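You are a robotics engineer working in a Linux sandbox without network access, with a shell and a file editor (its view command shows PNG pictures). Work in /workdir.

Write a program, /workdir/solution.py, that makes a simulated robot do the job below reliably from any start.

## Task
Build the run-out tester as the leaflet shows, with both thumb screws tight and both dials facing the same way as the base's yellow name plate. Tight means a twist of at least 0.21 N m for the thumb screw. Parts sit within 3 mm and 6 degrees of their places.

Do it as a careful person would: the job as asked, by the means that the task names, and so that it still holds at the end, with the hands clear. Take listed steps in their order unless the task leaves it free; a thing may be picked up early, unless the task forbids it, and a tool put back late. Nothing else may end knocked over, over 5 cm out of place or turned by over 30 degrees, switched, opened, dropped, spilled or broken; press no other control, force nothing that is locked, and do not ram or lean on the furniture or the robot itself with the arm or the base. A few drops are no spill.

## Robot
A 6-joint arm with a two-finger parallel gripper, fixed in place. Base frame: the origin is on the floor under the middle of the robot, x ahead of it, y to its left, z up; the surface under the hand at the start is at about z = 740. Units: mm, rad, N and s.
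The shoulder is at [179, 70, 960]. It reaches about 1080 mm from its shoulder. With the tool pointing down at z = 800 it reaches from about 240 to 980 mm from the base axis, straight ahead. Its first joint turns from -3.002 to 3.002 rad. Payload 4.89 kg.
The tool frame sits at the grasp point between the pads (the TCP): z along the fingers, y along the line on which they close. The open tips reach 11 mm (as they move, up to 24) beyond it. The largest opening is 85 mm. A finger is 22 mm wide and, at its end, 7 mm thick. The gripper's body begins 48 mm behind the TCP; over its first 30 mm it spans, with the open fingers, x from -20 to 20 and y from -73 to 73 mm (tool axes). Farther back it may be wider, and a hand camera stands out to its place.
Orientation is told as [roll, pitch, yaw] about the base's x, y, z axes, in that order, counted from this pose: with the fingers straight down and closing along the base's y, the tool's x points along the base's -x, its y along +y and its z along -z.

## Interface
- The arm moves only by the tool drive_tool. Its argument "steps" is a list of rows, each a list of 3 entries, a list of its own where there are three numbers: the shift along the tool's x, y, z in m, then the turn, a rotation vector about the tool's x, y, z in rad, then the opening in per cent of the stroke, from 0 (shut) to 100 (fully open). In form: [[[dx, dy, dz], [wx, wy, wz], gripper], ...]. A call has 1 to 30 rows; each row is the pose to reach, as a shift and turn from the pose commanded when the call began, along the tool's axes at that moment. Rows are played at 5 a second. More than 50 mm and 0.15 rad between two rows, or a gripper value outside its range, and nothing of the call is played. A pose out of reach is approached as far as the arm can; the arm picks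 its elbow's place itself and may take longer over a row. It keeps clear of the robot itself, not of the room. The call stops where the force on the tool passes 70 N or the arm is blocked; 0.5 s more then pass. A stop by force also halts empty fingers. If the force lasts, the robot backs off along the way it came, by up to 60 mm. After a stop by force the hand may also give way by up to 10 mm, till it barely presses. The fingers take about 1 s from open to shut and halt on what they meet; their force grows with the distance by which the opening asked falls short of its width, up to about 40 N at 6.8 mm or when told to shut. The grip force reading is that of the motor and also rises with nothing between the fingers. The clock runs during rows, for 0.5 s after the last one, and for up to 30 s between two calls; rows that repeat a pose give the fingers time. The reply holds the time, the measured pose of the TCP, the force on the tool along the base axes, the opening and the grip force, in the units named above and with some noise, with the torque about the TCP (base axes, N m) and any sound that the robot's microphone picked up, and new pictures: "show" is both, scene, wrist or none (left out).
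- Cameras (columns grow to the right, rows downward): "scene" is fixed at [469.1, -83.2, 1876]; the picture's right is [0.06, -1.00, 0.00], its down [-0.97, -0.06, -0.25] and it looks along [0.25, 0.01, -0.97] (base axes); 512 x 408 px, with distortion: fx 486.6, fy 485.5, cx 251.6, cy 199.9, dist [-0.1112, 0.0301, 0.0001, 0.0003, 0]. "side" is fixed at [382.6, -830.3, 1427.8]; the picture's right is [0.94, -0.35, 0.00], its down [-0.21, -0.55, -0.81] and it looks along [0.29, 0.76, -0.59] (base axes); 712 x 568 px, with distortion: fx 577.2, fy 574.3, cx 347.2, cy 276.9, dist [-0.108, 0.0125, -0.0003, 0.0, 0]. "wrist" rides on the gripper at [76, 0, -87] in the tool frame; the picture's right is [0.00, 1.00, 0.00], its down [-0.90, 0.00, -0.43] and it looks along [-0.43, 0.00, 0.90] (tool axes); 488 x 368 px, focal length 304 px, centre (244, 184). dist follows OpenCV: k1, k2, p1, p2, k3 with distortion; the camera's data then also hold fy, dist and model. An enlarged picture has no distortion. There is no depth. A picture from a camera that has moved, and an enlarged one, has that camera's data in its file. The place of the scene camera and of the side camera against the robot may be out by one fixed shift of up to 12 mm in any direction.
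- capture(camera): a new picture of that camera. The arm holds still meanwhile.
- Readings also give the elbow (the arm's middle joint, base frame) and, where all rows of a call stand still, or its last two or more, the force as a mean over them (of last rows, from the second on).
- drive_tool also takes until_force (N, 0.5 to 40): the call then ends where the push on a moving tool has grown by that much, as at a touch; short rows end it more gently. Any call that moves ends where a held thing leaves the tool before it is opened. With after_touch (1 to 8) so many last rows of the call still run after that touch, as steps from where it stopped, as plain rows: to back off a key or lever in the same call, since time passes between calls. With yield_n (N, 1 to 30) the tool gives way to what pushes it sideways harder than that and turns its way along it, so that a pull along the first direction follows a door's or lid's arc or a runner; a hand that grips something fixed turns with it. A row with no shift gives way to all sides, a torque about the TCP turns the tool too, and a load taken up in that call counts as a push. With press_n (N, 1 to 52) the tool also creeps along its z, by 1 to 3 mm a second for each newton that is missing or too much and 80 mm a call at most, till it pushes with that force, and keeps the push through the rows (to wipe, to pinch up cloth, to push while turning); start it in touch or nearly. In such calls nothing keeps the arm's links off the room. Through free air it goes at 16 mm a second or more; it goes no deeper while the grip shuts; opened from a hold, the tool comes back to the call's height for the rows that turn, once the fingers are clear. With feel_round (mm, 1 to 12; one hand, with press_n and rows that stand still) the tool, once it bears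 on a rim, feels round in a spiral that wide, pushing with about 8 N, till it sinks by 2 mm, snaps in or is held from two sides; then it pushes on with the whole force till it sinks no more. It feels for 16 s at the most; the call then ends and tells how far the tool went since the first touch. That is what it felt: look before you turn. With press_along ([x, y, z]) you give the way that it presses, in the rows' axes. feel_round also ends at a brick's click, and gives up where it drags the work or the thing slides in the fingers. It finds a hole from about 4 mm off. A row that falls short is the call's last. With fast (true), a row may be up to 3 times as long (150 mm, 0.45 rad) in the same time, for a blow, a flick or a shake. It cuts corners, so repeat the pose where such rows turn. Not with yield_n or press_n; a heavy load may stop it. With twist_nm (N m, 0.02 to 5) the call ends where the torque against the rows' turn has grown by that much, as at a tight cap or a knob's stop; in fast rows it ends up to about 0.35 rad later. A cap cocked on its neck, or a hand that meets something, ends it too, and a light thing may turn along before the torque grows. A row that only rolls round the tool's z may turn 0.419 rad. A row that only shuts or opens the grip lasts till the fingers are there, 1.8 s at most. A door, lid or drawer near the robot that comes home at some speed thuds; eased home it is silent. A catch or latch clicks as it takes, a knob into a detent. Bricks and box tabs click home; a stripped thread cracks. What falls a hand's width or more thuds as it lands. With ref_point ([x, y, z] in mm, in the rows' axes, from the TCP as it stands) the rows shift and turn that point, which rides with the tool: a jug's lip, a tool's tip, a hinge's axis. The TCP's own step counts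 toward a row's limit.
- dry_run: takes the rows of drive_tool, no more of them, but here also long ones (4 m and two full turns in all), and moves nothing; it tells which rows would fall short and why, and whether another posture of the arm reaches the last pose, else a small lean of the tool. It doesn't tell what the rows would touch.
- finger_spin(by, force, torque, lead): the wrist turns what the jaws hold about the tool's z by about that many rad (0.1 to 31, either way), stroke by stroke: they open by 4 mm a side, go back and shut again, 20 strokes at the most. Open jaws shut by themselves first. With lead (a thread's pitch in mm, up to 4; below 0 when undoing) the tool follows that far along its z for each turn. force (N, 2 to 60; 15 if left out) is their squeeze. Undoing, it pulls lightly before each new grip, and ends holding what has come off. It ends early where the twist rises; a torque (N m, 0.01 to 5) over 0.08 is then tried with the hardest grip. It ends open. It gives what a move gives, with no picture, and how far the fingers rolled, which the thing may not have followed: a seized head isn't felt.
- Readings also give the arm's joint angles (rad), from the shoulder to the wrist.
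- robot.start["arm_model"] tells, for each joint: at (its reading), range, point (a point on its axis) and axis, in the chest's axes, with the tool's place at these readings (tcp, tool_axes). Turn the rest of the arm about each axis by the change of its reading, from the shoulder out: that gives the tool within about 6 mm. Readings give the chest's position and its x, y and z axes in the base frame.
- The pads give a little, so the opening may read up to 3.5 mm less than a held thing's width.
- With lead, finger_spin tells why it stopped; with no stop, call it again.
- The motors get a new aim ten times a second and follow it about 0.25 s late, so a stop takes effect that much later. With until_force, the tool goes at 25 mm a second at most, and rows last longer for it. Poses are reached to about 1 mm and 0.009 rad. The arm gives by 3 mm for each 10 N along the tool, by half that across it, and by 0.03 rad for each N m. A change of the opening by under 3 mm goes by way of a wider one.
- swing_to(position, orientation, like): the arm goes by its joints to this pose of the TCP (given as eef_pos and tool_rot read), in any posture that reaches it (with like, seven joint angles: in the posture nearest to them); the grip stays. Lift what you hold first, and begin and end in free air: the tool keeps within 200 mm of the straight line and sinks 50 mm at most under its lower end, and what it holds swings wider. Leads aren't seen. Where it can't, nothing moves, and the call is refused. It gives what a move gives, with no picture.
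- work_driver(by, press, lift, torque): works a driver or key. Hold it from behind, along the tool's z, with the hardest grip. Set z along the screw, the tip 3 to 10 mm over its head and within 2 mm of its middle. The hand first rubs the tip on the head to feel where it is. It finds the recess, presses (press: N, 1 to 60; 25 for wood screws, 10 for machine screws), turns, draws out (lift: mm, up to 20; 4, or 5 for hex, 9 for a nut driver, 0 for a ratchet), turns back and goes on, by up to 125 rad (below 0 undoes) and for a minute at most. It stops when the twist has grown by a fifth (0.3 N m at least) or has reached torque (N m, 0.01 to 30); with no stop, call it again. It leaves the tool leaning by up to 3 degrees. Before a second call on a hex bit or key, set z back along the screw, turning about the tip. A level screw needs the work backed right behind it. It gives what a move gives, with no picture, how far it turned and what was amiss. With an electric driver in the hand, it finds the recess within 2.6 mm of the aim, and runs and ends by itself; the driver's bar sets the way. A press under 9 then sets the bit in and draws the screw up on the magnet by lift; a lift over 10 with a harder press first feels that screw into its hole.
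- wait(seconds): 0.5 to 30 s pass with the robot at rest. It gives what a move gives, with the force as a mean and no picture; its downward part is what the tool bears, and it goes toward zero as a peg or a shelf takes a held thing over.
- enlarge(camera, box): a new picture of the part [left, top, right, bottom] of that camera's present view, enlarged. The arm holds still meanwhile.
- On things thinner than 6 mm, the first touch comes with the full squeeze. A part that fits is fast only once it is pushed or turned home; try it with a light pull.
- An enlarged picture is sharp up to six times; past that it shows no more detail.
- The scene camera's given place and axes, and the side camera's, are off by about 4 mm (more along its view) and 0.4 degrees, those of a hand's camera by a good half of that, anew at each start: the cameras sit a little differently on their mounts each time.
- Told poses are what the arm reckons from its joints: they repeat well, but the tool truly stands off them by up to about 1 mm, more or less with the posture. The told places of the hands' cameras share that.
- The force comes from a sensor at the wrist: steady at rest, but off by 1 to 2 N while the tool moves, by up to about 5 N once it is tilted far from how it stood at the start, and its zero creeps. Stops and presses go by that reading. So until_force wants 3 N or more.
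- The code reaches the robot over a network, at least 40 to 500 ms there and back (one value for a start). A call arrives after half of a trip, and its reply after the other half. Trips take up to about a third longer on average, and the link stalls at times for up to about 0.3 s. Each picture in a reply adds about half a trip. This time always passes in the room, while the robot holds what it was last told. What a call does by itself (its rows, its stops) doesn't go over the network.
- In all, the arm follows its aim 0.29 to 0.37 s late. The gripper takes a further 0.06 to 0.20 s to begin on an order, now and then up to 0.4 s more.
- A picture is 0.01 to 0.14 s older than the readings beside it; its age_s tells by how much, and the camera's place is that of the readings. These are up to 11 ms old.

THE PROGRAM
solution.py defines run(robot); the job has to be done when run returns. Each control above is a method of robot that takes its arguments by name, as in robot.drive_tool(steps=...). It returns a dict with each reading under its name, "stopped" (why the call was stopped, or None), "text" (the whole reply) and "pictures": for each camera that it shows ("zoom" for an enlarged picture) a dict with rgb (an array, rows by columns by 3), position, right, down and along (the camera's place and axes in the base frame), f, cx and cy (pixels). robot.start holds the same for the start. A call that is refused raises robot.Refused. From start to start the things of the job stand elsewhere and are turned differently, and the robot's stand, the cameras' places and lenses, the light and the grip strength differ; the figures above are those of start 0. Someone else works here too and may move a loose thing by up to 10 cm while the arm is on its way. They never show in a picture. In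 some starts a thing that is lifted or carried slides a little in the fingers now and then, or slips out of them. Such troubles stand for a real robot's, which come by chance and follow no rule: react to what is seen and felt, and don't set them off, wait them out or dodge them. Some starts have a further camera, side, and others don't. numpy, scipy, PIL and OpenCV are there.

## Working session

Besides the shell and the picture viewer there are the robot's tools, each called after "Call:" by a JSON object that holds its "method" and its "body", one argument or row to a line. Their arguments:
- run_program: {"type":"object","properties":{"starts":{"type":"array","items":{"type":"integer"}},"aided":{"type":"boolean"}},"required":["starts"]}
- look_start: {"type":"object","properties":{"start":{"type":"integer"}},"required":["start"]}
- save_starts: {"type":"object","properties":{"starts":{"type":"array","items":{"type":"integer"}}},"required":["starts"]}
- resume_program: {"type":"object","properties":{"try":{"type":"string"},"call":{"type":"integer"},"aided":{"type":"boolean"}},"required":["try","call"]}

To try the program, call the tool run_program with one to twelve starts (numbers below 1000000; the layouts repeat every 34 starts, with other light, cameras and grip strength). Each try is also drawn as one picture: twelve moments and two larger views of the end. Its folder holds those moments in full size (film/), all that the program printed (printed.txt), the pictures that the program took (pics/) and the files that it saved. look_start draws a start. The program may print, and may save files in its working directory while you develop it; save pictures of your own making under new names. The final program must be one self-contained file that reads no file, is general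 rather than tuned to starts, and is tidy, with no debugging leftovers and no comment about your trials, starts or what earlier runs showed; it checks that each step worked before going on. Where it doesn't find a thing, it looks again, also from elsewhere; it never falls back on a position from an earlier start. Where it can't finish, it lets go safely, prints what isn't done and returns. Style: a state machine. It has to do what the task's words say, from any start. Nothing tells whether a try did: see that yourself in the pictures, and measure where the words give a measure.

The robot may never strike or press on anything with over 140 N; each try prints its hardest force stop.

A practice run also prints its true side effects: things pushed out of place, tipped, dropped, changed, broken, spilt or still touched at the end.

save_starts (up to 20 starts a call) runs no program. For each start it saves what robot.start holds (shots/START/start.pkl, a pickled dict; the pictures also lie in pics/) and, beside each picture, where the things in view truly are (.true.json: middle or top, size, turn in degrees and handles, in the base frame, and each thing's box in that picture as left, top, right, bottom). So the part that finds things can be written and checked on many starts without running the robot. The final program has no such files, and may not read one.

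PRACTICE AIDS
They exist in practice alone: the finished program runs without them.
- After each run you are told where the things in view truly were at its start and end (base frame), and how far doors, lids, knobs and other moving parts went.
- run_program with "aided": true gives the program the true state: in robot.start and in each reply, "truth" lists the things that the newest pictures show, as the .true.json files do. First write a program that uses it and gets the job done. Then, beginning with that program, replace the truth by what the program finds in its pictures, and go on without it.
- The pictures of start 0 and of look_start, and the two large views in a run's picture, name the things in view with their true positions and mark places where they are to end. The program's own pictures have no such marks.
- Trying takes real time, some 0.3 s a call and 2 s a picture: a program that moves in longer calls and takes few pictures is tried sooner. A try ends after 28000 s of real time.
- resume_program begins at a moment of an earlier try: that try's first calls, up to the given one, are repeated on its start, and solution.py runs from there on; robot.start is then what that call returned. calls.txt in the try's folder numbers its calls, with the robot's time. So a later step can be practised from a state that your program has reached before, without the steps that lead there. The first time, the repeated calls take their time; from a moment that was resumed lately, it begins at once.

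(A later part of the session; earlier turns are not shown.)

```bash
cd /workdir; cat src/c_vision.py; cat src/a_head.py
```

```text
# ---------------------------------------------------------------- fitting models to pictures

SIGHT_STEPS = np.r_[0.8, 1.6, 2.5, 3.5, np.arange(5, 30, 2.0), np.arange(30, 125, 4.0)]


def sample(image, uv):
    """Values of an image at picture coordinates, whose whole numbers are the pixels' corners."""
    flat = uv.reshape(-1, 2).astype(np.float32) - 0.5
    grid = np.pad(flat, ((0, -len(flat) % 512 + 512), (0, 0))).reshape(-1, 512, 2)
    values = cv2.remap(image, grid, None, cv2.INTER_LINEAR, borderMode=cv2.BORDER_REPLICATE)
    return values.reshape(-1, *image.shape[2:])[:len(flat)].reshape(*uv.shape[:-1], *image.shape[2:])


class View:
    """A pinhole picture, its camera's pose, and the things (shape, pose) that may hide others in it."""

    def __init__(self, rgb, T, f, centre, screens=()):
        self.rgb, self.T, self.f, self.centre = rgb, T, f, np.asarray(centre, float)
        self.size = np.array(rgb.shape[1::-1])
        self.screens = list(screens)

    @property
    def eye(self):
        return self.T[:3, 3]

    def project(self, points):
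        c = (points - self.eye) @ self.T[:3, :3]
        depth = np.maximum(c[..., 2], 1e-3)
        return c[..., :2] / depth[..., None] * self.f + self.centre, depth

    def on_level(self, uv, z):
        """The points of height z that are seen at these picture coordinates."""
        xy = (np.asarray(uv, float) - self.centre) / self.f
        rays = np.concatenate([xy, np.ones_like(xy[..., :1])], -1) @ self.T[:3, :3].T
        return self.eye + rays * (z - self.eye[2]) / rays[..., 2:]

    def cover(self, hulls, grow=0):
        """The mask of the pixels that convex bodies cover, grown by so many pixels."""
        mask = np.zeros(self.size[::-1], np.uint8)
        for points in hulls:
            uv, depth = self.project(points)
            if (depth > 10).sum() > 2:
                corners = cv2.convexHull(np.clip(uv[depth > 10], -2e4, 2e4).astype(np.int32))
                cv2.fillConvexPoly(mask, corners, 1)
                if grow:
                    cv2.polylines(mask, [corners], True, int(grow > 0), 2 * abs(grow))
        return mask > 0

    def frames(self, uv, margin=2):
        return np.all((uv > margin) & (uv < self.size - margin), -1)

    @cached_property
    def slopes(self):
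        """Gradients of the three colours along u and v, in units of the picture's grain or of a soft shadow."""
        image = cv2.GaussianBlur(self.rgb.astype(np.float32), (0, 0), 0.8)
        level = np.sqrt(cv2.blur(image.mean(2), (3, 3)) + 30)[..., None]
        du, dv = (cv2.Scharr(image, -1, *d) / (32 * level) for d in ((1, 0), (0, 1)))
        size = np.sqrt((du[::3, ::3] ** 2).sum(2))
        grain = np.clip(np.median(size[size > 0]) if size.any() else 0, 0.06, 0.1)
        return du / np.float32(grain), dv / np.float32(grain)

    def unhidden(self, points, shape, T, screens=()):
        """Which points of a thing the camera can see."""
        seen, sights = self.frames(self.project(points)[0]), unit(self.eye - points)
        rays = points[seen, None] + sights[seen, None] * SIGHT_STEPS[:, None]
        seen[seen] = ~shape.inside(apply(inv(T), rays)).any(1)
        for other, where in [*self.screens, *screens]:
            offsets = apply(where, other.middle) - points
            along = (offsets * sights).sum(1)
            behind = seen & (norm(offsets - along[:, None] * sights) < other.radius) & (along > -other.radius)
            if behind.any():
                steps = along[behind, None] + np.linspace(-1, 1, 60) * other.radius
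                steps = np.clip(steps, 0.8, norm(self.eye - points[behind])[:, None])
                rays = points[behind, None] + sights[behind, None] * steps[..., None]
                seen[behind] = ~other.inside(apply(inv(where), rays)).any(1)
        return seen

    def outline(self, shape, T, screens=()):
        """The visible edge samples of a thing: points and their normals in the picture."""
        points, tangents = shape.edges(apply(inv(T), self.eye))
        points, tangents = apply(T, points), tangents @ T[:3, :3].T
        uv, depth = self.project(points)
        along = (self.project(points + 0.1 * tangents)[0] - uv) * depth[:, None] / (0.1 * self.f)
        keep = self.unhidden(points, shape, T, screens) & (norm(along) > 0.2)
        return points[keep], unit(along[keep])[:, ::-1] * [1, -1]


class Probe:
    """The edges that a picture holds across the outline of a thing."""

    def __init__(self, view, shape, T, reach, screens=()):
        self.view = view
        points, self.normals = view.outline(shape, T, screens)
        self.local = apply(inv(T), points)
        self.uv, depth = view.project(points)
        self.pixel = depth / view.f
        half = int(np.clip(reach / np.median(self.pixel) if len(points) else 0, 4, 60))
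        steps = np.arange(-half, half + 1.0)
        at = self.uv[:, None] + steps[:, None] * self.normals[:, None]
        du, dv = (sample(s, at) for s in view.slopes)
        nu, nv = self.normals.T[..., None, None]
        across = norm(du * nu + dv * nv)
        strength = (across - 1.5 * norm(dv * nu - du * nv))[:, 1:-1] * view.frames(at[:, 1:-1])
        a, b, c = across[:, :-2], across[:, 1:-1], across[:, 2:]
        peaks = np.where((b >= a) & (b > c), np.clip(strength - 2, 0, None), 0)
        best = np.argsort(-peaks, 1)[:, :8]
        offsets = steps[1:-1] + 0.5 * (a - c) / np.minimum(a - 2 * b + c, -1e-6)
        self.offsets = np.take_along_axis(offsets, best, 1)
        peaks = np.take_along_axis(peaks, best, 1)
        self.weights = peaks / (peaks + 3)

    def match(self, T, blur):
        """For each sample: its point, the way across its edge, how far off the edge is, and the trust in that."""
        view, points = self.view, apply(T, self.local)
        uv, depth = view.project(points)
        misses = (self.offsets - ((uv - self.uv) * self.normals).sum(1)[:, None]) * self.pixel[:, None]
        width = np.maximum(blur, 0.7 * self.pixel)
        w = self.weights * np.exp(-0.5 * (misses / width[:, None]) ** 2)
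        total = w.sum(1)
        across = np.c_[self.normals, -((uv - view.centre) * self.normals).sum(1) / view.f] @ view.T[:3, :3].T
        return points, across, (w * misses).sum(1) / (total + 1e-9), total / (total + 0.15) / width ** 2

    def support(self, T):
        """For each sample, how well the picture bears it out, from 0 to 1."""
        uv = self.view.project(apply(T, self.local))[0]
        misses = self.offsets - ((uv - self.uv) * self.normals).sum(1)[:, None]
        width = np.maximum(0.3 / self.pixel, 0.9)[:, None]
        return (np.sqrt(self.weights) * np.exp(-0.5 * (misses / width) ** 2)).max(1, initial=0)


@dataclass
class Fit:
    T: np.ndarray
    score: float
    samples: int


def fit(shape, T, views, shift, tilt, reach=3.0, screens=(), pivot=None):
    """Refines a pose. shift and tilt tell how far it may be off along and about x, y and z, at its middle or at a pivot."""
    prior = np.diag(np.r_[np.broadcast_to(tilt, 3), np.broadcast_to(shift, 3)] ** -2.0) * 6
    pivot = shape.middle if pivot is None else apply(inv(T), pivot)
    start, first = T, apply(T, pivot)
    for blurs in ((reach, reach * 0.7, reach * 0.5, reach * 0.35), (reach * 0.3, reach * 0.2, 0.3), (0.25, 0.2, 0.2)):
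        probes = [Probe(v, shape, T, 2.5 * blurs[0], screens) for v in views]
        for blur in np.repeat(blurs, 2):
            middle = apply(T, pivot)
            points, across, misses, trust = map(np.concatenate, zip(*(p.match(T, max(blur, 0.2)) for p in probes)))
            J = np.c_[np.cross(points - middle, across), across]
            drift = np.r_[rotvec(T[:3, :3] @ start[:3, :3].T), middle - first]
            H = J.T @ (J * trust[:, None]) + prior
            if shape.round:
                H[:3, :3] += 1e6 * np.outer(T[:3, 2], T[:3, 2])
            step = np.linalg.solve(H, J.T @ (trust * misses) - prior @ drift)
            T = shifted(turned_about(T, middle, rot(step[:3])), step[3:])
    support = np.concatenate([p.support(T) for p in probes])
    return Fit(T, support.sum() / (len(support) + 5), len(support))


def fit_mount(shape, T, views, reach=5.0):
    """Fits the error of a camera's given pose together with the place and heading of a thing that it saw.

    The views are corrected in place. Returns the correction, in the camera's own frame, and the thing's fit.
    """
    error, prior = np.eye(4), np.diag(np.r_[[0.006] * 3, [3.0] * 3, 1, 50, 50] ** -2.0)
    for blurs in ((reach, reach * 0.7, reach * 0.5), (reach * 0.4, reach * 0.25, 0.6), (0.5, 0.4, 0.3), (0.3, 0.25, 0.2)):
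        probes = [Probe(v, shape, T, 2.5 * blurs[0]) for v in views]
        for blur in np.repeat(blurs, 3):
            H, g = prior.copy(), -prior @ np.r_[rotvec(error[:3, :3]), error[:3, 3], 0, 0, 0]
            for probe in probes:
                points, across, misses, trust = probe.match(T, blur)
                R, trust = probe.view.T[:3, :3], trust / max(len(points), 100) * 10
                J = np.c_[-np.cross(points - probe.view.eye, across) @ R, -across @ R,
                          np.cross(points - T[:3, 3], across)[:, 2], across[:, :2]]
                H += J.T @ (J * trust[:, None])
                g += J.T @ (trust * misses)
            step = np.linalg.solve(H, g)
            change = pose(step[3:6], rot(step[:3]))
            error, T = error @ change, shifted(turned_about(T, T[:3, 3], rot(step[6] * EZ)), [*step[7:], 0])
            for view in views:
                view.T = view.T @ change
    support = np.concatenate([p.support(T) for p in probes])
    return error, Fit(T, support.sum() / (len(support) + 5), len(support))
"""Builds the run-out tester of the leaflet.

The scene camera maps the table. The hand camera, calibrated on the base, then
measures each part on the table, in the fingers and in its seat by fitting the
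edges of its model. Grasps and paths are chosen with a model of arm and hand.
Lengths are in mm, angles in rad, and poses are 4 x 4 matrices.
"""
from copy import copy
from dataclasses import dataclass, replace
from functools import cached_property, lru_cache
from itertools import product

import cv2
import numpy as np
from scipy.spatial import cKDTree
from scipy.spatial.transform import Rotation

# ---------------------------------------------------------------- geometry

EX, EY, EZ = np.eye(3)
DEG = np.pi / 180


def pose(p=(0, 0, 0), R=np.eye(3)):
    T = np.eye(4)
    T[:3, :3], T[:3, 3] = R, p
    return T


def rot(vector):
    return Rotation.from_rotvec(vector).as_matrix()


def rotvec(R):
    return Rotation.from_matrix(R).as_rotvec()


def turn(vector):
    return pose(R=rot(vector))


def inv(T):
    return np.linalg.inv(T)


def apply(T, points):
    return np.asarray(points, float) @ T[:3, :3].T + T[:3, 3]


def unit(v):
    return v / np.maximum(np.linalg.norm(v, axis=-1, keepdims=True), 1e-9)


def norm(v):
    return np.linalg.norm(v, axis=-1)


def heading(angle):
    return np.array([np.cos(angle), np.sin(angle), 0.0])


def azimuth(v):
    return np.arctan2(v[1], v[0])


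def angle_between(a, b):
    return np.arctan2(norm(np.cross(a, b)), np.dot(a, b))


def align(a, b):
    """The least rotation that takes direction a to direction b."""
    axis = np.cross(a, b)
    if norm(axis) < 1e-9:
        axis = np.cross(a, EX if abs(a[0]) < 0.9 else EY)
    return rot(unit(axis) * angle_between(a, b))


def turned_about(T, centre, R):
    return pose(centre + R @ (T[:3, 3] - centre), R @ T[:3, :3])


def shifted(T, by):
    return pose(T[:3, 3] + by, T[:3, :3])


def between(A, B, share):
    """The pose at that share of the straight way from A to B."""
    R = A[:3, :3] @ rot(share * rotvec(A[:3, :3].T @ B[:3, :3]))
    return pose(A[:3, 3] + share * (B[:3, 3] - A[:3, 3]), R)


def gap(A, B):
    """Distance and angle from one pose to another."""
    return norm(A[:3, 3] - B[:3, 3]), norm(rotvec(A[:3, :3].T @ B[:3, :3]))


def spaced(a, b, step):
    """Evenly spaced values from a to b, no more than step apart."""
    a, b = np.asarray(a, float), np.asarray(b, float)
    return np.linspace(a, b, int(np.ceil(np.linalg.norm(b - a) / step)) + 1)
```

```bash
cd /workdir; cat src/f_plan.py
```

```text
# ---------------------------------------------------------------- choosing grasps and ways

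STANDOFF = 55.0
MOST_TILT = 60 * DEG
LINK_RADIUS = 62.0
USUAL_MARGIN, LEAST_MARGIN = 2.2, 1.2


def on_axis(low, high):
    return spaced((0, 0, low), (0, 0, high), 1.0)


def on_face(a, b):
    return np.array(list(product(*(spaced(p, q, 2.5) for p, q in zip(a, b)))))


# Where a part can be gripped: the points between the pads, the line of closing, the width, and spots with their costs.
GRIPS = {
    DOWEL: [(on_axis(1.5, 30.5), EY, 12, {(0, 0, 26): 0, (0, 0, 29.5): 0.1})],
    BAR: [(on_axis(1, 175), EY, 12, {(0, 0, 88 + z): abs(z) / 25 for z in (0, -18, 18, -36, 36, -65, 65)})],
    STOP: [(on_axis(14, 57), EY, 16, {(0, 0, 49): 0, (0, 0, 35): 0.3})],
    PILLAR: [(on_axis(1.5, 64.5), EY, 26, {(0, 0, 54): 0, (0, 0, 38): 0.3})],
    COLLAR: [(on_axis(3.7, 12.3), EY, 26, {(0, 0, 9): 0})],
    BUSH: [(on_axis(11, 19.3), EY, 20, {(0, 0, 16): 0})],
    PIN: [(on_axis(34.5, 54), EY, 20, {(0, 0, 46): 0})],
    SCREW: [(on_axis(99.7, 111.3), EY, 29.6, {(0, 0, 105.5): 0}), (on_axis(20, 92), EY, 8, {(0, 0, 76): 1.5})],
    VEE: [(on_face((0, -12, 2), (0, 12, 24)), EX, 24, {(0, 0, 20): 0}),
          (on_face((-11, 0, 2), (11, 0, 33)), EY, 62, {(0, 0, 24): 0.5})],
    BRIDGE: [(on_face((-90, 0, 0.5), (90, 0, 11.5)), EY, 29.6, {(x, 0, 7): abs(x) / 15 for x in (0, -20, 20, -45, 45)})],
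    DIAL: [(spaced((0, -8, DIAL_CENTRE), (0, 6, DIAL_CENTRE), 1.0), rot(a * DEG * EY) @ EX, 50, {(0, -3, DIAL_CENTRE): abs(a) / 100})
           for a in (0, -20, 20, -40, 40, -60, 60)],
}
for part in (DOWEL, STOP, PILLAR, COLLAR, BUSH, PIN):
    GRIPS[part].append((on_face(part.middle - [4, 4, 0], part.middle + [4, 4, 0]), EZ, part.high[2], {tuple(part.middle): 2}))


@lru_cache(None)
def grasps_of(shape):
    """The grasps of a part: the tool's poses in the part's frame, their widths and their costs."""
    spots = np.array(list(product((0, -3, 3, -6, 6, -8, 8), np.arange(2.5, 8, 0.5) if shape is DOWEL else (2.5, 4, 5.5, 7))))
    spots = np.vstack([spots, list(product((0, -3, 3, -6, 6), (9, 12)))])
    poses, widths, costs = [], [], []
    for contact, closing, width, anchors in GRIPS[shape]:
        ideal = min(16, norm(np.ptp(contact, axis=0)))
        angles, start = ([0], EX) if closing is EZ else (np.arange(0, 360, 7.5), unit(closing * closing[2] - EZ))
        for (anchor, extra), sign, angle in product(anchors.items(), (1,) if shape.round else (1, -1), angles):
            y = sign * closing
            z = rot(angle * DEG * y) @ start
            R = np.c_[np.cross(y, z), y, z]
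            local = (contact[norm(contact - anchor) < 30] - anchor) @ R
            for x, depth in spots:
                inside = np.minimum(11 - abs(local[:, 0] + x), depth - local[:, 2])
                length = norm(np.ptp(local[inside > 0.5], axis=0)) if inside.max() > 2.6 else 0
                if length >= min(4.5, 0.75 * ideal):
                    poses.append(pose(anchor - R @ [x, 0, tip_reach(width) - depth], R))
                    widths.append(width)
                    costs.append(extra + 3 * max(0, 1 - inside.max() / 8) + 3 * max(0, 1 - length / ideal)
                                 + 0.03 * abs(x) + 0.01 * abs(depth - 9))
    return np.array(poses), np.array(widths), np.array(costs)


def blindness(grasps):
    """The cost of each grasp for hiding the part's foot behind the fingers or putting it out of the hand camera's view."""
    foot = -np.einsum("gji,gj->gi", grasps[:, :3, :3], grasps[:, :3, 3])
    angle = np.arctan2(76 - foot[:, 0], foot[:, 2] + 87) / DEG
    return np.clip((angle - 33) / 8, 0, 1) * np.clip(norm(foot) - 25, 0, None) / 12 + 0.2 * np.clip(3 - angle, 0, None)


def twins(shape, T):
    """The poses in which a part looks as it does in this one."""
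    if shape.round:
        level = unit(np.cross(EZ, T[:3, 2])) if abs(T[2, 2]) < 0.9 else T[:3, 1]
        T = T @ turn(np.arctan2(-level @ T[:3, 0], level @ T[:3, 1]) * EZ)
    poses = [T @ turn(a * DEG * EZ) for a in range(0, 360, 10 if shape.round else 180 if shape in (VEE, BRIDGE) else 360)]
    if shape in (DOWEL, BAR):
        poses += [P @ pose(2 * shape.middle, UPTURNED) for P in poses]
    return np.array(poses)


def same_place(shape, A, B):
    return cKDTree(apply(A, shape.points)).query(apply(B, shape.points))[0].max() < 4


def box_distances(points, boxes):
    """For each point, the distance to the nearest box."""
    outside = np.maximum(np.maximum(boxes[:, None, 0] - points, points - boxes[:, None, 1]), 0)
    return np.sqrt(np.einsum("ijk,ijk->ij", outside, outside).min(0))


def hand_distances(points, T, width):
    local = (points - T[:3, 3]) @ T[:3, :3]
    local[:, 1] = abs(local[:, 1])
    return box_distances(local, hand_boxes(width))


def hand_lowest(T, width, boxes=slice(None)):
    """The height of the hand's lowest corner, for one pose or many."""
    b = hand_boxes(width)[boxes]
    up = T[..., 2, :3] * np.where((T[..., 2, 1:2] > 0) & (EY > 0), -1, 1)
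    return T[..., 2, 3] + (up @ b.mean(1).T - abs(up) @ (b[:, 1] - b[:, 0]).T / 2).min(-1)


class Room:
    """The things on the table as points from which the fingers keep a margin."""

    def __init__(self, linkage, things, margin=USUAL_MARGIN):
        self.linkage, self.things, self.margin = linkage, things, margin
        self.points = np.vstack([np.zeros((1, 3))] + [t.points for t in things])
        self.owners = np.concatenate([[0]] + [np.full(len(t.shape.points), i + 1) for i, t in enumerate(things)])
        self.coarse = np.unique(np.floor(self.points / 7), axis=0, return_index=True)[1]
        self.tree = cKDTree(self.points[self.coarse])

    def admits(self, poses, opening, part):
        """A quick test of many tool poses at a part: whether the fingers' edges keep out of the things beside it."""
        edges = np.array([(x, side * y, high[2]) for (low, high), side in product(hand_boxes(opening)[:3], (-1, 1))
                          for x, y in product((low[0], 0, high[0]), (low[1], high[1]))])
        free, tree = np.ones(len(poses), bool), cKDTree(part.points)
        for thing in self.things:
            if norm(thing.middle - part.middle) < thing.shape.radius + part.shape.radius + 30 and \
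                    np.isfinite(tree.query(thing.points[::3], distance_upper_bound=30)[0]).any():
                local = inv(thing.T) @ poses[free]
                points = edges @ local[:, :3, :3].transpose(0, 2, 1) + local[:, None, :3, 3]
                free[free] = ~thing.shape.inside(points, 0.7 * self.margin).any(1)
        return free

    def link_clearance(self, q, width):
        """How far the arm's links are from all things, and the arm from itself. The forearm needs extra room over the table."""
        (T, links), shoulder, side = self.linkage.chain(q), self.linkage.shoulder, SIDESTEP * plane_axes(q[0])[1]
        corners = np.array([shoulder - 160 * EZ, shoulder, shoulder + side, links[7] + side, links[7]])
        upper_arm = np.linspace(corners[:-1], corners[1:], 12).reshape(-1, 3)
        things = min(self.tree.query(links)[0].min(), links[:12, 2].min() - TABLE_Z - 45, links[:, 2].min() - TABLE_Z)
        mast = norm(np.vstack([upper_arm, links])[:, :2] - MAST).min()
        return min(things - LINK_RADIUS, mast - 76, hand_distances(upper_arm, T, width).min() - 88)

    def clearance(self, q, width, held=None):
        """How far arm, hand and held thing (shape, pose in the tool) are from all things, and how high the lowest of them is."""
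        T = self.linkage.chain(q)[0]
        near = self.tree.data[self.tree.query_ball_point(T[:3, 3], 230)]
        clear, low = hand_distances(near, T, width).min(initial=100), hand_lowest(T, width)
        if held:
            points = apply(T @ held[1], held[0].points[::7])
            clear, low = min(clear, self.tree.query(points)[0].min()), min(low, points[:, 2].min())
        return min(clear, self.link_clearance(q, width), low - TABLE_Z), low - TABLE_Z

    def raised(self, q, height):
        angle = height / max(norm((self.linkage.chain(q)[0][:3, 3] - self.linkage.shoulder)[:2]), 400)
        return np.clip(q - angle * np.array([0, 1, 0, 1, 0, 0]), JOINT_LOW, JOINT_HIGH)

    def rows(self, knots):
        """Postures along a way through these, a row apart, with a gentle start and end."""
        fine = np.vstack([knots[:1]] + [spaced(a, b, 0.01)[1:] for a, b in zip(knots, knots[1:])] + [knots[-1:]])
        T = self.linkage.chain(fine)[0]
        turns = np.linalg.norm(np.diff(T[:, :3, :3], axis=0), axis=(1, 2)) / np.sqrt(2)
        way = np.r_[0, np.cumsum(np.maximum(norm(np.diff(T[:, :3, 3], axis=0)) / ROW_SHIFT, turns / ROW_TURN) + 1e-9)]
        speeds = np.minimum(1, 0.35 * np.minimum(*(np.arange(1, int(way[-1]) + 4)[::k] for k in (1, -1))))
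        at = np.cumsum(speeds) / speeds.sum() * way[-1]
        return np.stack([np.interp(at, way, joint) for joint in fine.T], 1)

    def route(self, start, end, width, held=None):
        """Tool poses of a way between two postures that rises clear of everything, or None."""
        if not np.isfinite(end).all():
            return None
        ends = [(self.linkage.chain(q)[0][:3, 3], *self.clearance(q, width, held)) for q in (start, end)]
        best, best_poses = -np.inf, None
        for lifts in sorted(product((0, 70, 150, 260), repeat=2), key=sum):
            postures = self.rows([start, self.raised(start, lifts[0]), self.raised(end, lifts[1]), end])
            poses, slack = self.linkage.chain(postures)[0], 0
            for q, T in zip(postures, poses):
                clear, low = self.clearance(q, width, held)
                wanted = np.min([(30, 100)] + [(c - 3 + 0.25 * d, h - 6 + 0.4 * d)
                                               for p, c, h in ends for d in [norm((T[:3, 3] - p)[:2])]], 0)
                slack = min(slack, clear - wanted[0], (low - wanted[1]) / 3)
                if clear < min(6, ends[0][1] - 1, ends[1][1] - 1) or slack < best:
                    slack = -np.inf
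                    break
            if slack > best:
                best, best_poses = slack, poses
            if best >= 0:
                break
        return best_poses

    def viewpoint(self, target, distance, slant, mount, q, width, avoid):
        """A tool pose from which the camera sees a point at about that slant, and not along the directions to avoid."""
        sights = [-EZ] + [np.sin(s) * heading(a) - np.cos(s) * EZ
                          for s, a in product(np.arange(10, 51, 10) * DEG, np.arange(0, 360, 20) * DEG)]
        options = []
        for sight in sights:
            eye = target - distance * sight
            along = np.clip((self.tree.data - target) @ -sight, 25, distance)
            hidden = np.clip(1 - norm(self.tree.data - target + along[:, None] * sight).min() / 22, 0, 1)
            cost = 3 * abs(angle_between(sight, -EZ) - slant) + 5 * hidden
            cost += sum(6 * max(0, 35 * DEG - angle_between(sight, other)) for other in avoid)
            poses = np.array([pose(eye, align(EZ, sight) @ rot(a * DEG * EZ)) @ inv(mount) for a in range(0, 360, 20)])
            options += [(cost + 0.2 * norm(p - q) + max(0, 0.9 + T[2, 2]), T, p) for T, p in zip(poses, self.linkage.joints(poses))
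                        if np.isfinite(p[0]) and -T[2, 2] > np.cos(MOST_TILT)]
        return next((T for _, T, p in sorted(options, key=lambda o: o[0]) if self.clearance(p, width)[0] > 30), None)


@dataclass
class Stance:
    """The tool's pose and opening where it takes or leaves a part."""
    cost: float
    T: np.ndarray
    opening: float


class Site:
    """A part in a pose, and how well the hand can get at it there with each grasp.

    plays are the openings beyond the part's width, with their costs. The fingers must stay
    over the floor, and the hand must be able to rise by so much. misses are tool poses to keep
    away from, and aimed tells that the camera has to see the part's foot.
    """

    def __init__(self, room, shape, T, plays, floor=TABLE_Z, rise=STANDOFF, misses=(), aimed=False):
        self.room, self.shape, self.T, self.plays, self.rise = room, shape, T, plays, rise
        self.grasps, self.widths, _ = grasps_of(shape)
        self.twins, self.stances, self.trials = twins(shape, T), {}, 0
        up = np.einsum("sj,gj->gs", self.twins[:, 2, :3], -self.grasps[:, :3, 2])
        g, s = np.nonzero(up > np.cos(MOST_TILT))
        poses = self.twins[s] @ self.grasps[g]
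        over = np.zeros(len(g))
        for width in np.unique(self.widths):
            mine = self.widths[g] == width
            over[mine] = np.min([hand_lowest(poses[mine], w, slice(2)) - floor for w in (width, width + max(plays))]
                                + [hand_lowest(poses[mine], width, slice(2, None)) - TABLE_Z - 6], 0)
            over[mine] *= room.admits(poses[mine], width + min(plays), Thing(shape, T))
        g, s, poses, over = (a[over > 1.0] for a in (g, s, poses, over))
        q, above = room.linkage.joints(poses), room.linkage.joints(poses + pose(rise * EZ) - np.eye(4))
        cost = (1.5 * (np.arccos(np.minimum(up[g, s], 1)) / MOST_TILT) ** 2 + 0.6 * np.clip(3 - over, 0, None)
                + 3 * np.clip(0.5 - np.minimum(q[:, 2], above[:, 2]), 0, None) + 0.04 * q[:, 5] ** 2 + 3 * abs(poses[:, 2, 1]))
        for miss in misses:
            cost += 3 * ((norm((poses - miss)[:, :3, 3]) < 12) & (abs(poses[:, :3, 1] @ miss[:3, 1]) > 0.93))
        cost += blindness(self.grasps)[g] if aimed else 0
        self.bounds = np.full(up.shape, np.inf)
        self.bounds[g, s] = np.nan_to_num(cost, nan=np.inf)
        self.least = self.bounds.min(1)
        far = norm(room.points - apply(T, shape.middle)) - shape.radius
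        keep = far < 45
        keep[room.coarse] |= far[room.coarse] < 170
        self.points, self.owners = room.points[keep], room.owners[keep]
        self.starts = np.unique(self.owners, return_index=True)[1]
        self.allowance = np.clip((far[keep] - 30) / 10, 0, 4) + 3 * np.array([0] + [t.shape is LEAFLET for t in room.things])[self.owners]
        self.own = apply(T, shape.points)

    def crowding(self, T, opening):
        """The cost of the hand's nearness to other things on its way down to a pose."""
        self.trials += 1
        nearest = np.full(len(self.starts), np.inf)
        for rise in (0, 14, 34):
            above = shifted(T, rise * EZ)
            if len(self.starts):
                nearest = np.minimum(nearest, np.minimum.reduceat(hand_distances(self.points, above, opening) - self.allowance, self.starts))
            if nearest.min(initial=9) < self.room.margin or hand_distances(self.own, above, opening).min() < 1.5:
                return np.inf
        if any(self.room.link_clearance(q, opening) < 6 for q in self.room.linkage.joints(np.array([T, shifted(T, self.rise * EZ)]))):
            return np.inf
        return 2 * (np.clip((8 - nearest) / 5.5, 0, None) ** 2).sum()

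    def stance(self, g):
        """The best way to stand at the part with grasp number g."""
        if g not in self.stances:
            best = Stance(np.inf, None, 0)
            if hand_distances(self.shape.points, self.grasps[g], self.widths[g] + 1.2).min() > 0.2:
                for s, (play, extra) in product(np.argsort(self.bounds[g]), self.plays.items()):
                    if self.bounds[g, s] + extra < best.cost - 0.1:
                        T, opening = self.twins[s] @ self.grasps[g], min(self.widths[g] + play, STROKE)
                        best = min(best, Stance(self.bounds[g, s] + extra + self.crowding(T, opening), T, opening), key=lambda o: o.cost)
            self.stances[g] = best
        return self.stances[g]


TAKING, LEAVING = {16: 0, 10: 0.5, 6: 1.5}, {10: 0, 6: 0.4}


@dataclass
class Move:
    """One grasp that takes a part from one site to another."""
    cost: float
    grasp: int
    width: float
    take: Stance
    source: np.ndarray
    target: np.ndarray
    aside: bool = False


def best_move(source, target, patience=4000):
    """The cheapest move between two sites that a bounded search finds, or None."""
    own = grasps_of(source.shape)[2]
    bounds, best = own + source.least + target.least, None
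    limit = source.trials + target.trials + patience
    order = np.argsort(bounds + np.random.default_rng(0).exponential(0.25, len(bounds)) * (bounds > bounds.min() + 0.3))
    for g in order[np.isfinite(bounds[order])]:
        if source.trials + target.trials > limit:
            break
        if bounds[g] < (best.cost - 0.2 if best else np.inf) and np.isfinite(source.stance(g).cost):
            cost = own[g] + source.stance(g).cost + target.stance(g).cost
            if cost < (best.cost if best else np.inf):
                best = Move(cost, g, source.widths[g], source.stance(g), source.T, target.T)
                limit = min(limit, source.trials + target.trials + patience // 4)
    return best


def staging_poses(room, table, shape, R, span=360):
    """For each turn of a part about the vertical, from this rotation on, its pose on the handiest spot with room round it."""
    grid = np.array([(x, y, TABLE_Z) for x, y in product(range(400, 900, 20), range(-560, 500, 20))])
    far = abs(norm((grid - room.linkage.shoulder)[:, :2]) - 560)
    rim = np.vstack([spaced(a, b, 10) for a, b in zip(table, np.roll(table, 1, 0))])
    taken = cKDTree(np.vstack([room.tree.data, rim])[:, :2])
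    inside = np.array([cv2.pointPolygonTest(table[:, :2].astype(np.float32), p[:2], False) > 0 for p in grid])
    for angle in range(0, span, 30):
        T = resting(shape, rot(angle * DEG * EZ) @ R, (0, 0), TABLE_Z)
        footprint = np.unique(np.rint(apply(T, shape.points)[:, :2] / 20), axis=0) * 20
        space = taken.query(grid[:, None, :2] + footprint)[0].min(1) * inside
        best = np.argmin(np.clip(120 - space, 0, None) + 0.25 * far + 1000 * (space < 40))
        if space[best] >= 40:
            yield shifted(T, grid[best] * [1, 1, 0])


def staging_move(source, target, table):
    """The cheapest move to a free spot from which the target, if there is one, can be reached. Its cost is that of both.

    Failing that, it is a move to a spot where the part is easier to handle.
    """
    room, shape, options = source.room, source.shape, []
    for kind in range(1 if shape in (SCREW, BAR, BRIDGE, DIAL) else 2):
        for T in staging_poses(room, table, shape, *RESTS[shape][kind][:2]):
            site = Site(room, shape, T, LEAVING)
            move = best_move(source, site, 300)
            if move and move.cost + 2 * kind < min((m.cost for m in options), default=np.inf) - 1.5:
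                onward = target and best_move(site, target, 300)
                rest = onward.cost if onward else 15 + 3 * angle_between(T[:3, 2], EZ) if target else 0
                options.append(replace(move, aside=True, cost=move.cost + rest + 2 * kind + 1))
    return cheapest(options)


def cheapest(moves):
    return min(filter(None, moves), key=lambda m: m.cost, default=None)


def first_touches(points, way, box):
    """How far a box, given in the points' frame, goes along a way before it meets each of them."""
    crossings = (points[..., None, :] - box) / (way + 1e-9)
    enter, leave = crossings.min(-2).max(-1), crossings.max(-2).min(-1)
    return np.where(enter < leave, enter, np.inf)


def pushing_poses(part, way):
    """Tool poses from which the shut fingertips are about to push a part that way, and their costs."""
    side, points = np.cross(EZ, way), part.points[part.shape.normals @ (way @ part.T[:3, :3]) < -0.2]
    centre, floor, tip = part.points.mean(0), part.points[:, 2].min(), tip_reach(0)
    span, points = max(7, abs((points - centre) @ side).max() - 8), points[::len(points) // 500 + 1]
    offsets, heights = np.array(list(product(spaced(-span, span, max(3.5, span / 4)), (2.5, 6, 9)))).T
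    boxes, poses, costs = [np.array([low * (1, 0, 1) - high * EY, high]) for low, high in hand_boxes(0)[:2]], [], []
    for yaw, lean, tilt in product(np.arange(0, 360, 90) * DEG, np.arange(-45, 46, 15) * DEG, np.arange(-30, 31, 15) * DEG):
        R = rot(lean * side) @ rot(tilt * way) @ rot((azimuth(way) + yaw) * EZ) @ TOOL_DOWN
        at = centre - tip * R[:, 2] + np.outer(offsets, side)
        at[:, 2] = floor + heights - hand_lowest(pose(R=R), 0)
        grazes, hits = (np.minimum(*(first_touches((points - at[:, None]) @ R, way @ R, box + [[inset], [-inset]]) for box in boxes))
                        for inset in (-0.5, 1.5))
        for p, offset, graze, hit, touch in zip(at, offsets, grazes.min(1), hits.min(1), points[grazes.argmin(1)]):
            if hit < graze + 8:
                poses.append(pose(p + (graze - 2) * way, R))
                costs.append(lean ** 2 + 2 * tilt ** 2 + abs(offset) / span + 0.12 * (touch[2] - floor))
    return np.array(poses), np.array(costs)


def best_push(room, part, table, misses):
    """The tool's poses before and after a push that gives a part more room or brings it within reach, or None."""
    points, shoulder, options = part.points[::5], room.linkage.shoulder, []
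    fixed = Room(room.linkage, [t for t in room.things if t.built or t.shape not in GRIPS])

    def ease(shift):
        space = np.minimum(fixed.tree.query(points + shift)[0], room.tree.query(points + shift)[0] + 12)
        rim = cv2.pointPolygonTest(table[:, :2].astype(np.float32), (part.middle + shift)[:2], True)
        return np.minimum(space, 30).mean() - 0.4 * max(0, norm((part.middle + shift - shoulder)[:2]) - 880) - max(0, 50 - rim)

    for way in map(heading, np.arange(0, 360, 15) * DEG):
        free = next((s for s in range(2, 60, 2) if sunk_share(points + s * way, room.things, 0.5) > sunk_share(points, room.things, 0.5)), 60)
        gain, distance = max((ease(s * way) - ease(0) - 0.05 * s, s) for s in range(0, free, 2))
        if gain > 1:
            poses, costs = pushing_poses(part, way)
            ends = poses + pose((distance + 4) * way) - np.eye(4)
            reached = [np.isfinite(room.linkage.joints(P)[:, 0]) for P in (poses, ends, poses + pose(30 * EZ) - np.eye(4))]
            good = np.all(reached, 0) & room.admits(poses, 0, part)
            options += [(cost - 3 * np.log(gain), T, end) for cost, T, end in zip(costs[good], poses[good], ends[good])]
    near = room.points[norm(room.points - part.middle) < part.shape.radius + 200]
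    for _, T, end in sorted(options, key=lambda o: o[0])[:1500]:
        descent = [shifted(T, rise * EZ) for rise in (0, 14, 30)]
        if (all(gap(T, miss)[0] > 8 for miss in misses) and all(hand_distances(part.points, P, 0).min() > 1.5 for P in descent)
                and all(hand_distances(near, P, 0).min(initial=9) > room.margin for P in (*descent, between(T, end, 0.5), end))
                and room.link_clearance(room.linkage.joints(T), 0) > 6):
            return T, end
    return None
```

```bash
cd /workdir; cat src/e_arm.py; cat dev/plan0.py; cat dev/ed.py; cat dev/util.py
```

```text
# ---------------------------------------------------------------- the arm

UPPER_ARM, FOREARM, SIDESTEP, WRIST, HAND = 425.0, 392.0, 134.0, 100.0, 242.0
JOINT_LOW, JOINT_HIGH = np.array([(-2.9, 2.9), (-1.55, 1.85), (0.22, 2.7), (-1.05, 4.65), (0.35, 2.8), (-2.97, 2.97)]).T
TOOL_DOWN = np.diag([-1.0, 1.0, -1.0])
STROKE = 85.0
ROW_SHIFT, ROW_TURN = 42.0, 0.11
GIVE = 0.33
# The robot's stand: its chest, and where the mast behind the shoulder rises.
CHEST, MAST = Shape("chest", "black", [Block((200, 410, 60), step=200, at=pose([80, 0, 745]))], spacing=14.0), (-70, -162)


def dot(a, b):
    return (a * b).sum(-1)


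def plane_axes(q1):
    """Outward along the arm's plane, and across it."""
    c, s = np.cos(q1), np.sin(q1)
    return np.stack([c, s, 0 * c], -1), np.stack([-s, c, 0 * c], -1)


class Linkage:
    """The arm's kinematics with the elbow up, for one pose or posture or for many."""

    def __init__(self, shoulder):
        self.shoulder = shoulder

    def joints(self, T):
        """The joint angles for a tool pose; not a number where it is out of reach."""
        x, z = T[..., :3, 0], T[..., :3, 2]
        w = T[..., :3, 3] - HAND * z - self.shoulder
        with np.errstate(invalid="ignore"):
            far = np.hypot(w[..., 0], w[..., 1])
            q1 = np.arctan2(w[..., 1], w[..., 0]) - np.arcsin(SIDESTEP / np.where(far > 200, far, np.nan))
            out, across = plane_axes(q1)
            link = unit(np.cross(z, across))
            ahead, up = dot(w - WRIST * link, out), (w - WRIST * link)[..., 2]
            q3 = np.arccos((ahead ** 2 + up ** 2 - UPPER_ARM ** 2 - FOREARM ** 2) / (2 * UPPER_ARM * FOREARM))
            q2 = np.arctan2(ahead, up) - np.arctan2(FOREARM * np.sin(q3), UPPER_ARM + FOREARM * np.cos(q3))
            q4 = q2 + q3 + np.arctan2(link[..., 2], dot(link, out))
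            q = np.stack([q1, q2, q3, q4, np.arccos(dot(z, across)), np.arctan2(dot(np.cross(x, link), z), -dot(link, x))], -1)
            return np.where(np.all((q > JOINT_LOW) & (q < JOINT_HIGH), -1, keepdims=True), q, np.nan)

    def chain(self, q):
        """The tool's pose, and points along the forearm and the wrist."""
        out, across = plane_axes(q[..., 0])
        q2, q3, q4, q5, q6 = (q[..., i, None] for i in range(1, 6))
        elbow = self.shoulder + UPPER_ARM * (np.sin(q2) * out + np.cos(q2) * EZ)
        wrist = elbow + FOREARM * (np.sin(q2 + q3) * out + np.cos(q2 + q3) * EZ)
        link = np.cos(q2 + q3 - q4) * out - np.sin(q2 + q3 - q4) * EZ
        centre = wrist + SIDESTEP * across + WRIST * link
        z = np.cos(q5) * across - np.sin(q5) * np.cross(link, across)
        x = -np.cos(q6) * link - np.sin(q6) * np.cross(z, link)
        T = np.zeros((*q.shape[:-1], 4, 4))
        T[..., :3, :], T[..., 3, 3] = np.stack([x, np.cross(z, x), z, centre + HAND * z], -1), 1
        points = [wrist + share * (elbow - wrist) for share in np.linspace(0, 1, 8)]
        points += [wrist + side * across for side in (-10, 45, 90, 145)]
        points += [centre + along * link for along in (-50, 12)] + [centre + along * z for along in (-12, 45, 80)]
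        return T, np.stack(points, -2)


def tip_reach(width):
    """How far the fingertips stand out beyond the TCP at an opening."""
    return np.sqrt(57.5 ** 2 - (width / 2 - 5.7) ** 2) - 33


def hand_boxes(width):
    """Boxes (low and high corner) round the half of the hand with positive y; the first two are the finger."""
    y, tip = width / 2, tip_reach(width)
    return np.array([[(-11, y, tip - 38), (11, y + 7.5, tip)], [(-8, y + 7, tip - 38), (8, y + 14, tip - 5.3)],
                     [(-14, y + 2, tip - 57), (14, y + 30, tip - 37)], [(-20, y + 3, -50), (20, y + 33, tip - 44)],
                     [(-20, 0, -95), (20, 73, -48)], [(-38, 0, -160), (38, 40, -80)], [(-56, 0, -122), (0, 18, -81)],
                     [(0, 0, -128), (70, 12, -100)], [(61, 0, -120), (101, 20, -79)]])


@lru_cache(64)
def hand_shape(width):
    """The fingers as a thing that hides others from the hand camera."""
    knuckle = [(-20, 8, -65), (20, width / 2 + 8, tip_reach(width) - 45)]
    boxes = np.vstack([hand_boxes(width)[:5], [knuckle]]) + [[-0.8, -0.3, 0], [0.8, 1, 0.8]]
    return Shape("hand", "black", [Block(high - low, step=20, at=pose([0, side * (low[1] + high[1]) / 2, low[2]]))
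                                   for (low, high), side in product(boxes, (-1, 1))], spacing=20.0)


class Arm:
    """Moves the tool to poses in the base frame and keeps the latest readings."""

    def __init__(self, robot):
        self.robot, start = robot, robot.start
        self.linkage = Linkage(np.add(start["chest position"], start["arm_model"]["point"][0]))
        self.read(start)
        self.goal, self.opening, self.in_step = self.T, self.width, True
        self.lens = view_of(start["pictures"]["wrist"])
        self.mount = inv(self.T) @ self.lens.T

    def read(self, reply):
        self.T = pose(reply["eef_pos"], Rotation.from_euler("xyz", reply["tool_rot"]).as_matrix() @ TOOL_DOWN)
        self.q = np.delete(reply["joint angles"], 2)
        self.width, self.force = reply["width"], np.array(reply["contact_force"])
        self.stopped = reply["stopped"]

    def drive(self, poses, rest=1, **options):
        """Plays poses as rows. Tells whether all were played."""
        poses = [*poses, *[poses[-1]] * rest]
        while poses:
            steps = [inv(self.goal) @ T for T in poses[:30]]
            count = max(1, np.argmax([norm(rotvec(s[:3, :3])) > 2.4 for s in steps] + [True]))
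            rows = [[(s[:3, 3] / 1000).tolist(), rotvec(s[:3, :3]).tolist(), float(100 * self.opening / STROKE)]
                    for s in steps[:count]]
            reply = self.robot.drive_tool(steps=rows, **options)
            self.read(reply)
            fell_short = "out of reach" in reply["text"]
            way, self.goal, poses = unit((poses[-1] - self.goal)[:3, 3]), poses[count - 1], poses[count:]
            if self.stopped or fell_short:
                on_line = shifted(self.goal, way * dot(way, (self.T - self.goal)[:3, 3]))
                self.goal, self.in_step = on_line if "until_force" in options and not fell_short else self.T, False
                return False
        return True

    def settle(self):
        """Brings the pose that the rows count from in line with the readings; for use in free air."""
        self.goal, self.in_step = between(self.goal, self.T, 0.5 if self.in_step else 1.0), True

    def line(self, T, step=25.0, **options):
        """Moves the tool straight to a pose."""
        distance, angle = gap(self.goal, T)
        count = int(max(distance / step, angle / ROW_TURN)) + 1
        return self.drive([between(self.goal, T, (i + 1) / count) for i in range(count)], **options)

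    def rise(self, height):
        """Lifts the tool straight up, slowly at first."""
        heights = [h for h in (2, 5, 9, 15, 24, *range(36, int(height), 15)) if h < height] + [height]
        done = self.drive([shifted(self.goal, h * EZ) for h in heights], rest=2)
        self.settle()
        return done

    def press(self, force, **options):
        """Pushes straight down, and eases off again. Returns the tool's pose under the push."""
        self.drive([self.goal], rest=6, press_n=force, press_along=(-self.goal[2, :3]).tolist(), **options)
        pushed, self.in_step = self.T, False
        self.goal = shifted(self.T, -GIVE * self.force[2] * EZ)
        self.line(pushed, 2.0, rest=0)
        return pushed

    def grip(self, opening):
        if abs(opening - self.opening) > 0.5:
            self.opening = float(np.clip(opening, 0, STROKE))
            self.drive([self.goal], rest=0)

    def spin(self, **options):
        """Turns what the jaws are round. Returns how far they rolled, and whether the twist asked for was reached."""
        reply = self.robot.finger_spin(**options)
        self.read(reply)
        self.goal, self.opening, self.in_step = self.T, self.width, False
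        return abs(reply["fingers rolled"]), "rose to the torque asked for" in (self.stopped or "")

    def photo(self, points=None, margin=12.0):
        """A picture of the hand camera, enlarged round these points if any are given."""
        lens = View(self.lens.rgb, self.T @ self.mount, self.lens.f, self.lens.centre)
        size, corner = lens.size, np.zeros(2)
        if points is not None:
            uv, depth = lens.project(points)
            room = margin * lens.f / np.median(depth)
            low, high = np.clip(uv.min(0) - room, 0, size), np.clip(uv.max(0) + room, 0, size)
            size = lens.size * np.clip(((high - low) / lens.size).max(), 0.2, 1)
            corner = np.clip((low + high - size) / 2, 0, lens.size - size)
        if size[0] > 0.9 * lens.size[0]:
            picture = self.robot.capture(camera="wrist")["pictures"]["wrist"]
        else:
            picture = self.robot.enlarge(camera="wrist", box=[int(c) for c in (*corner, *(corner + size))])["pictures"]["zoom"]
        hand = hand_shape(round(self.width + 1.5 * (self.opening < self.width - 3)))
        return View(picture["rgb"], lens.T, picture["f"], (picture["cx"], picture["cy"]), [(hand, self.T)])

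    def scene_map(self):
        whole = self.robot.capture(camera="scene")["pictures"]["scene"]
        return stitch(whole, [view_of(self.robot.enlarge(camera="scene", box=box)["pictures"]["zoom"])
                              for box in tile_boxes(whole)])
"""offline helper: job=offline(run,state)"""
from util import *
import lib,types
src=open('/workdir/dev/hooks.py').read()
exec(src[src.index('_SH = '):src.index('STATES = ')])
def offline(run,state):
    r=types.SimpleNamespace(start=pickle.load(open('/workdir/shots/0/start.pkl','rb')))
    j=Job(r); s=pickle.load(open(glob.glob(f'/workdir/runs/{run}/states/{state}*')[0],'rb')); _restore(j,s); j.arm.q=s['q']; j.arm.T=j.arm.goal
    return j
A,B,C,D,E_,F,G,H=['/workdir/'+f for f in('src/a_head.py','src/b_shapes.py','src/c_vision.py','src/d_survey.py','src/e_arm.py','src/f_plan.py','src/g_job.py','dev/hooks.py')]
def sub(f,a,b,n=1):
    s=open(f).read(); assert s.count(a)>=1,(f,a); open(f,'w').write(s.replace(a,b) if n==0 else s.replace(a,b,n))
def span(f,a,b,new):
    """replace from the start of a up to (not including) b; b=None: to the end"""
    s=open(f).read(); i=s.index(a); j=len(s) if b is None else s.index(b,i+1); open(f,'w').write(s[:i]+new+s[j:])
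import pickle,glob,json,os,sys,time
sys.path.insert(0,'/workdir/dev')
from lib import *
np.set_printoptions(precision=2,suppress=True,linewidth=160)
def load(f,E=np.eye(4)):
    c=pickle.load(open(f,'rb'))
    R=Rotation.from_matrix(np.c_[c['right'],c['down'],c['along']]).as_matrix()
    v=View(c['rgb'],pose(c['position'],R)@E,c['f'],(c['cx'],c['cy'])); v.raw=c; return v
def overlay(v,items,scale=2,crop=True,label='',pad=15):
    im=cv2.resize(v.rgb,None,fx=scale,fy=scale,interpolation=cv2.INTER_CUBIC); al=[]
    for shape,T in items:
        p=Probe(v,shape,T,1); s=p.support(T); al.append(p.uv)
        for (u,w),k in zip(p.uv*scale,s): cv2.circle(im,(int(u*8-4),int(w*8-4)),8,(0,255,0) if k>.4 else (255,0,255),-1,cv2.LINE_AA,3)
    al=np.vstack(al)
    if crop and len(al):
        lo=np.maximum((al.min(0)-pad)*scale,0).astype(int); hi=((al.max(0)+pad)*scale).astype(int); im=im[lo[1]:hi[1],lo[0]:hi[0]].copy()
    cv2.putText(im,label,(3,12),0,.45,(255,255,0),1); return im
def sheet(ims,out,width=1500):
    rows=[[]];x=0
    for m in ims:
        if x+m.shape[1]>width and rows[-1]: rows.append([]);x=0
        rows[-1].append(m);x+=m.shape[1]+2
    W=np.zeros((sum(max(m.shape[0] for m in r)+2 for r in rows),max(sum(m.shape[1]+2 for m in r) for r in rows),3),np.uint8);y=0
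    for r in rows:
        x=0
        for m in r: W[y:y+m.shape[0],x:x+m.shape[1]]=m;x+=m.shape[1]+2
        y+=max(m.shape[0] for m in r)+2
    cv2.imwrite(out,W[...,::-1])
```

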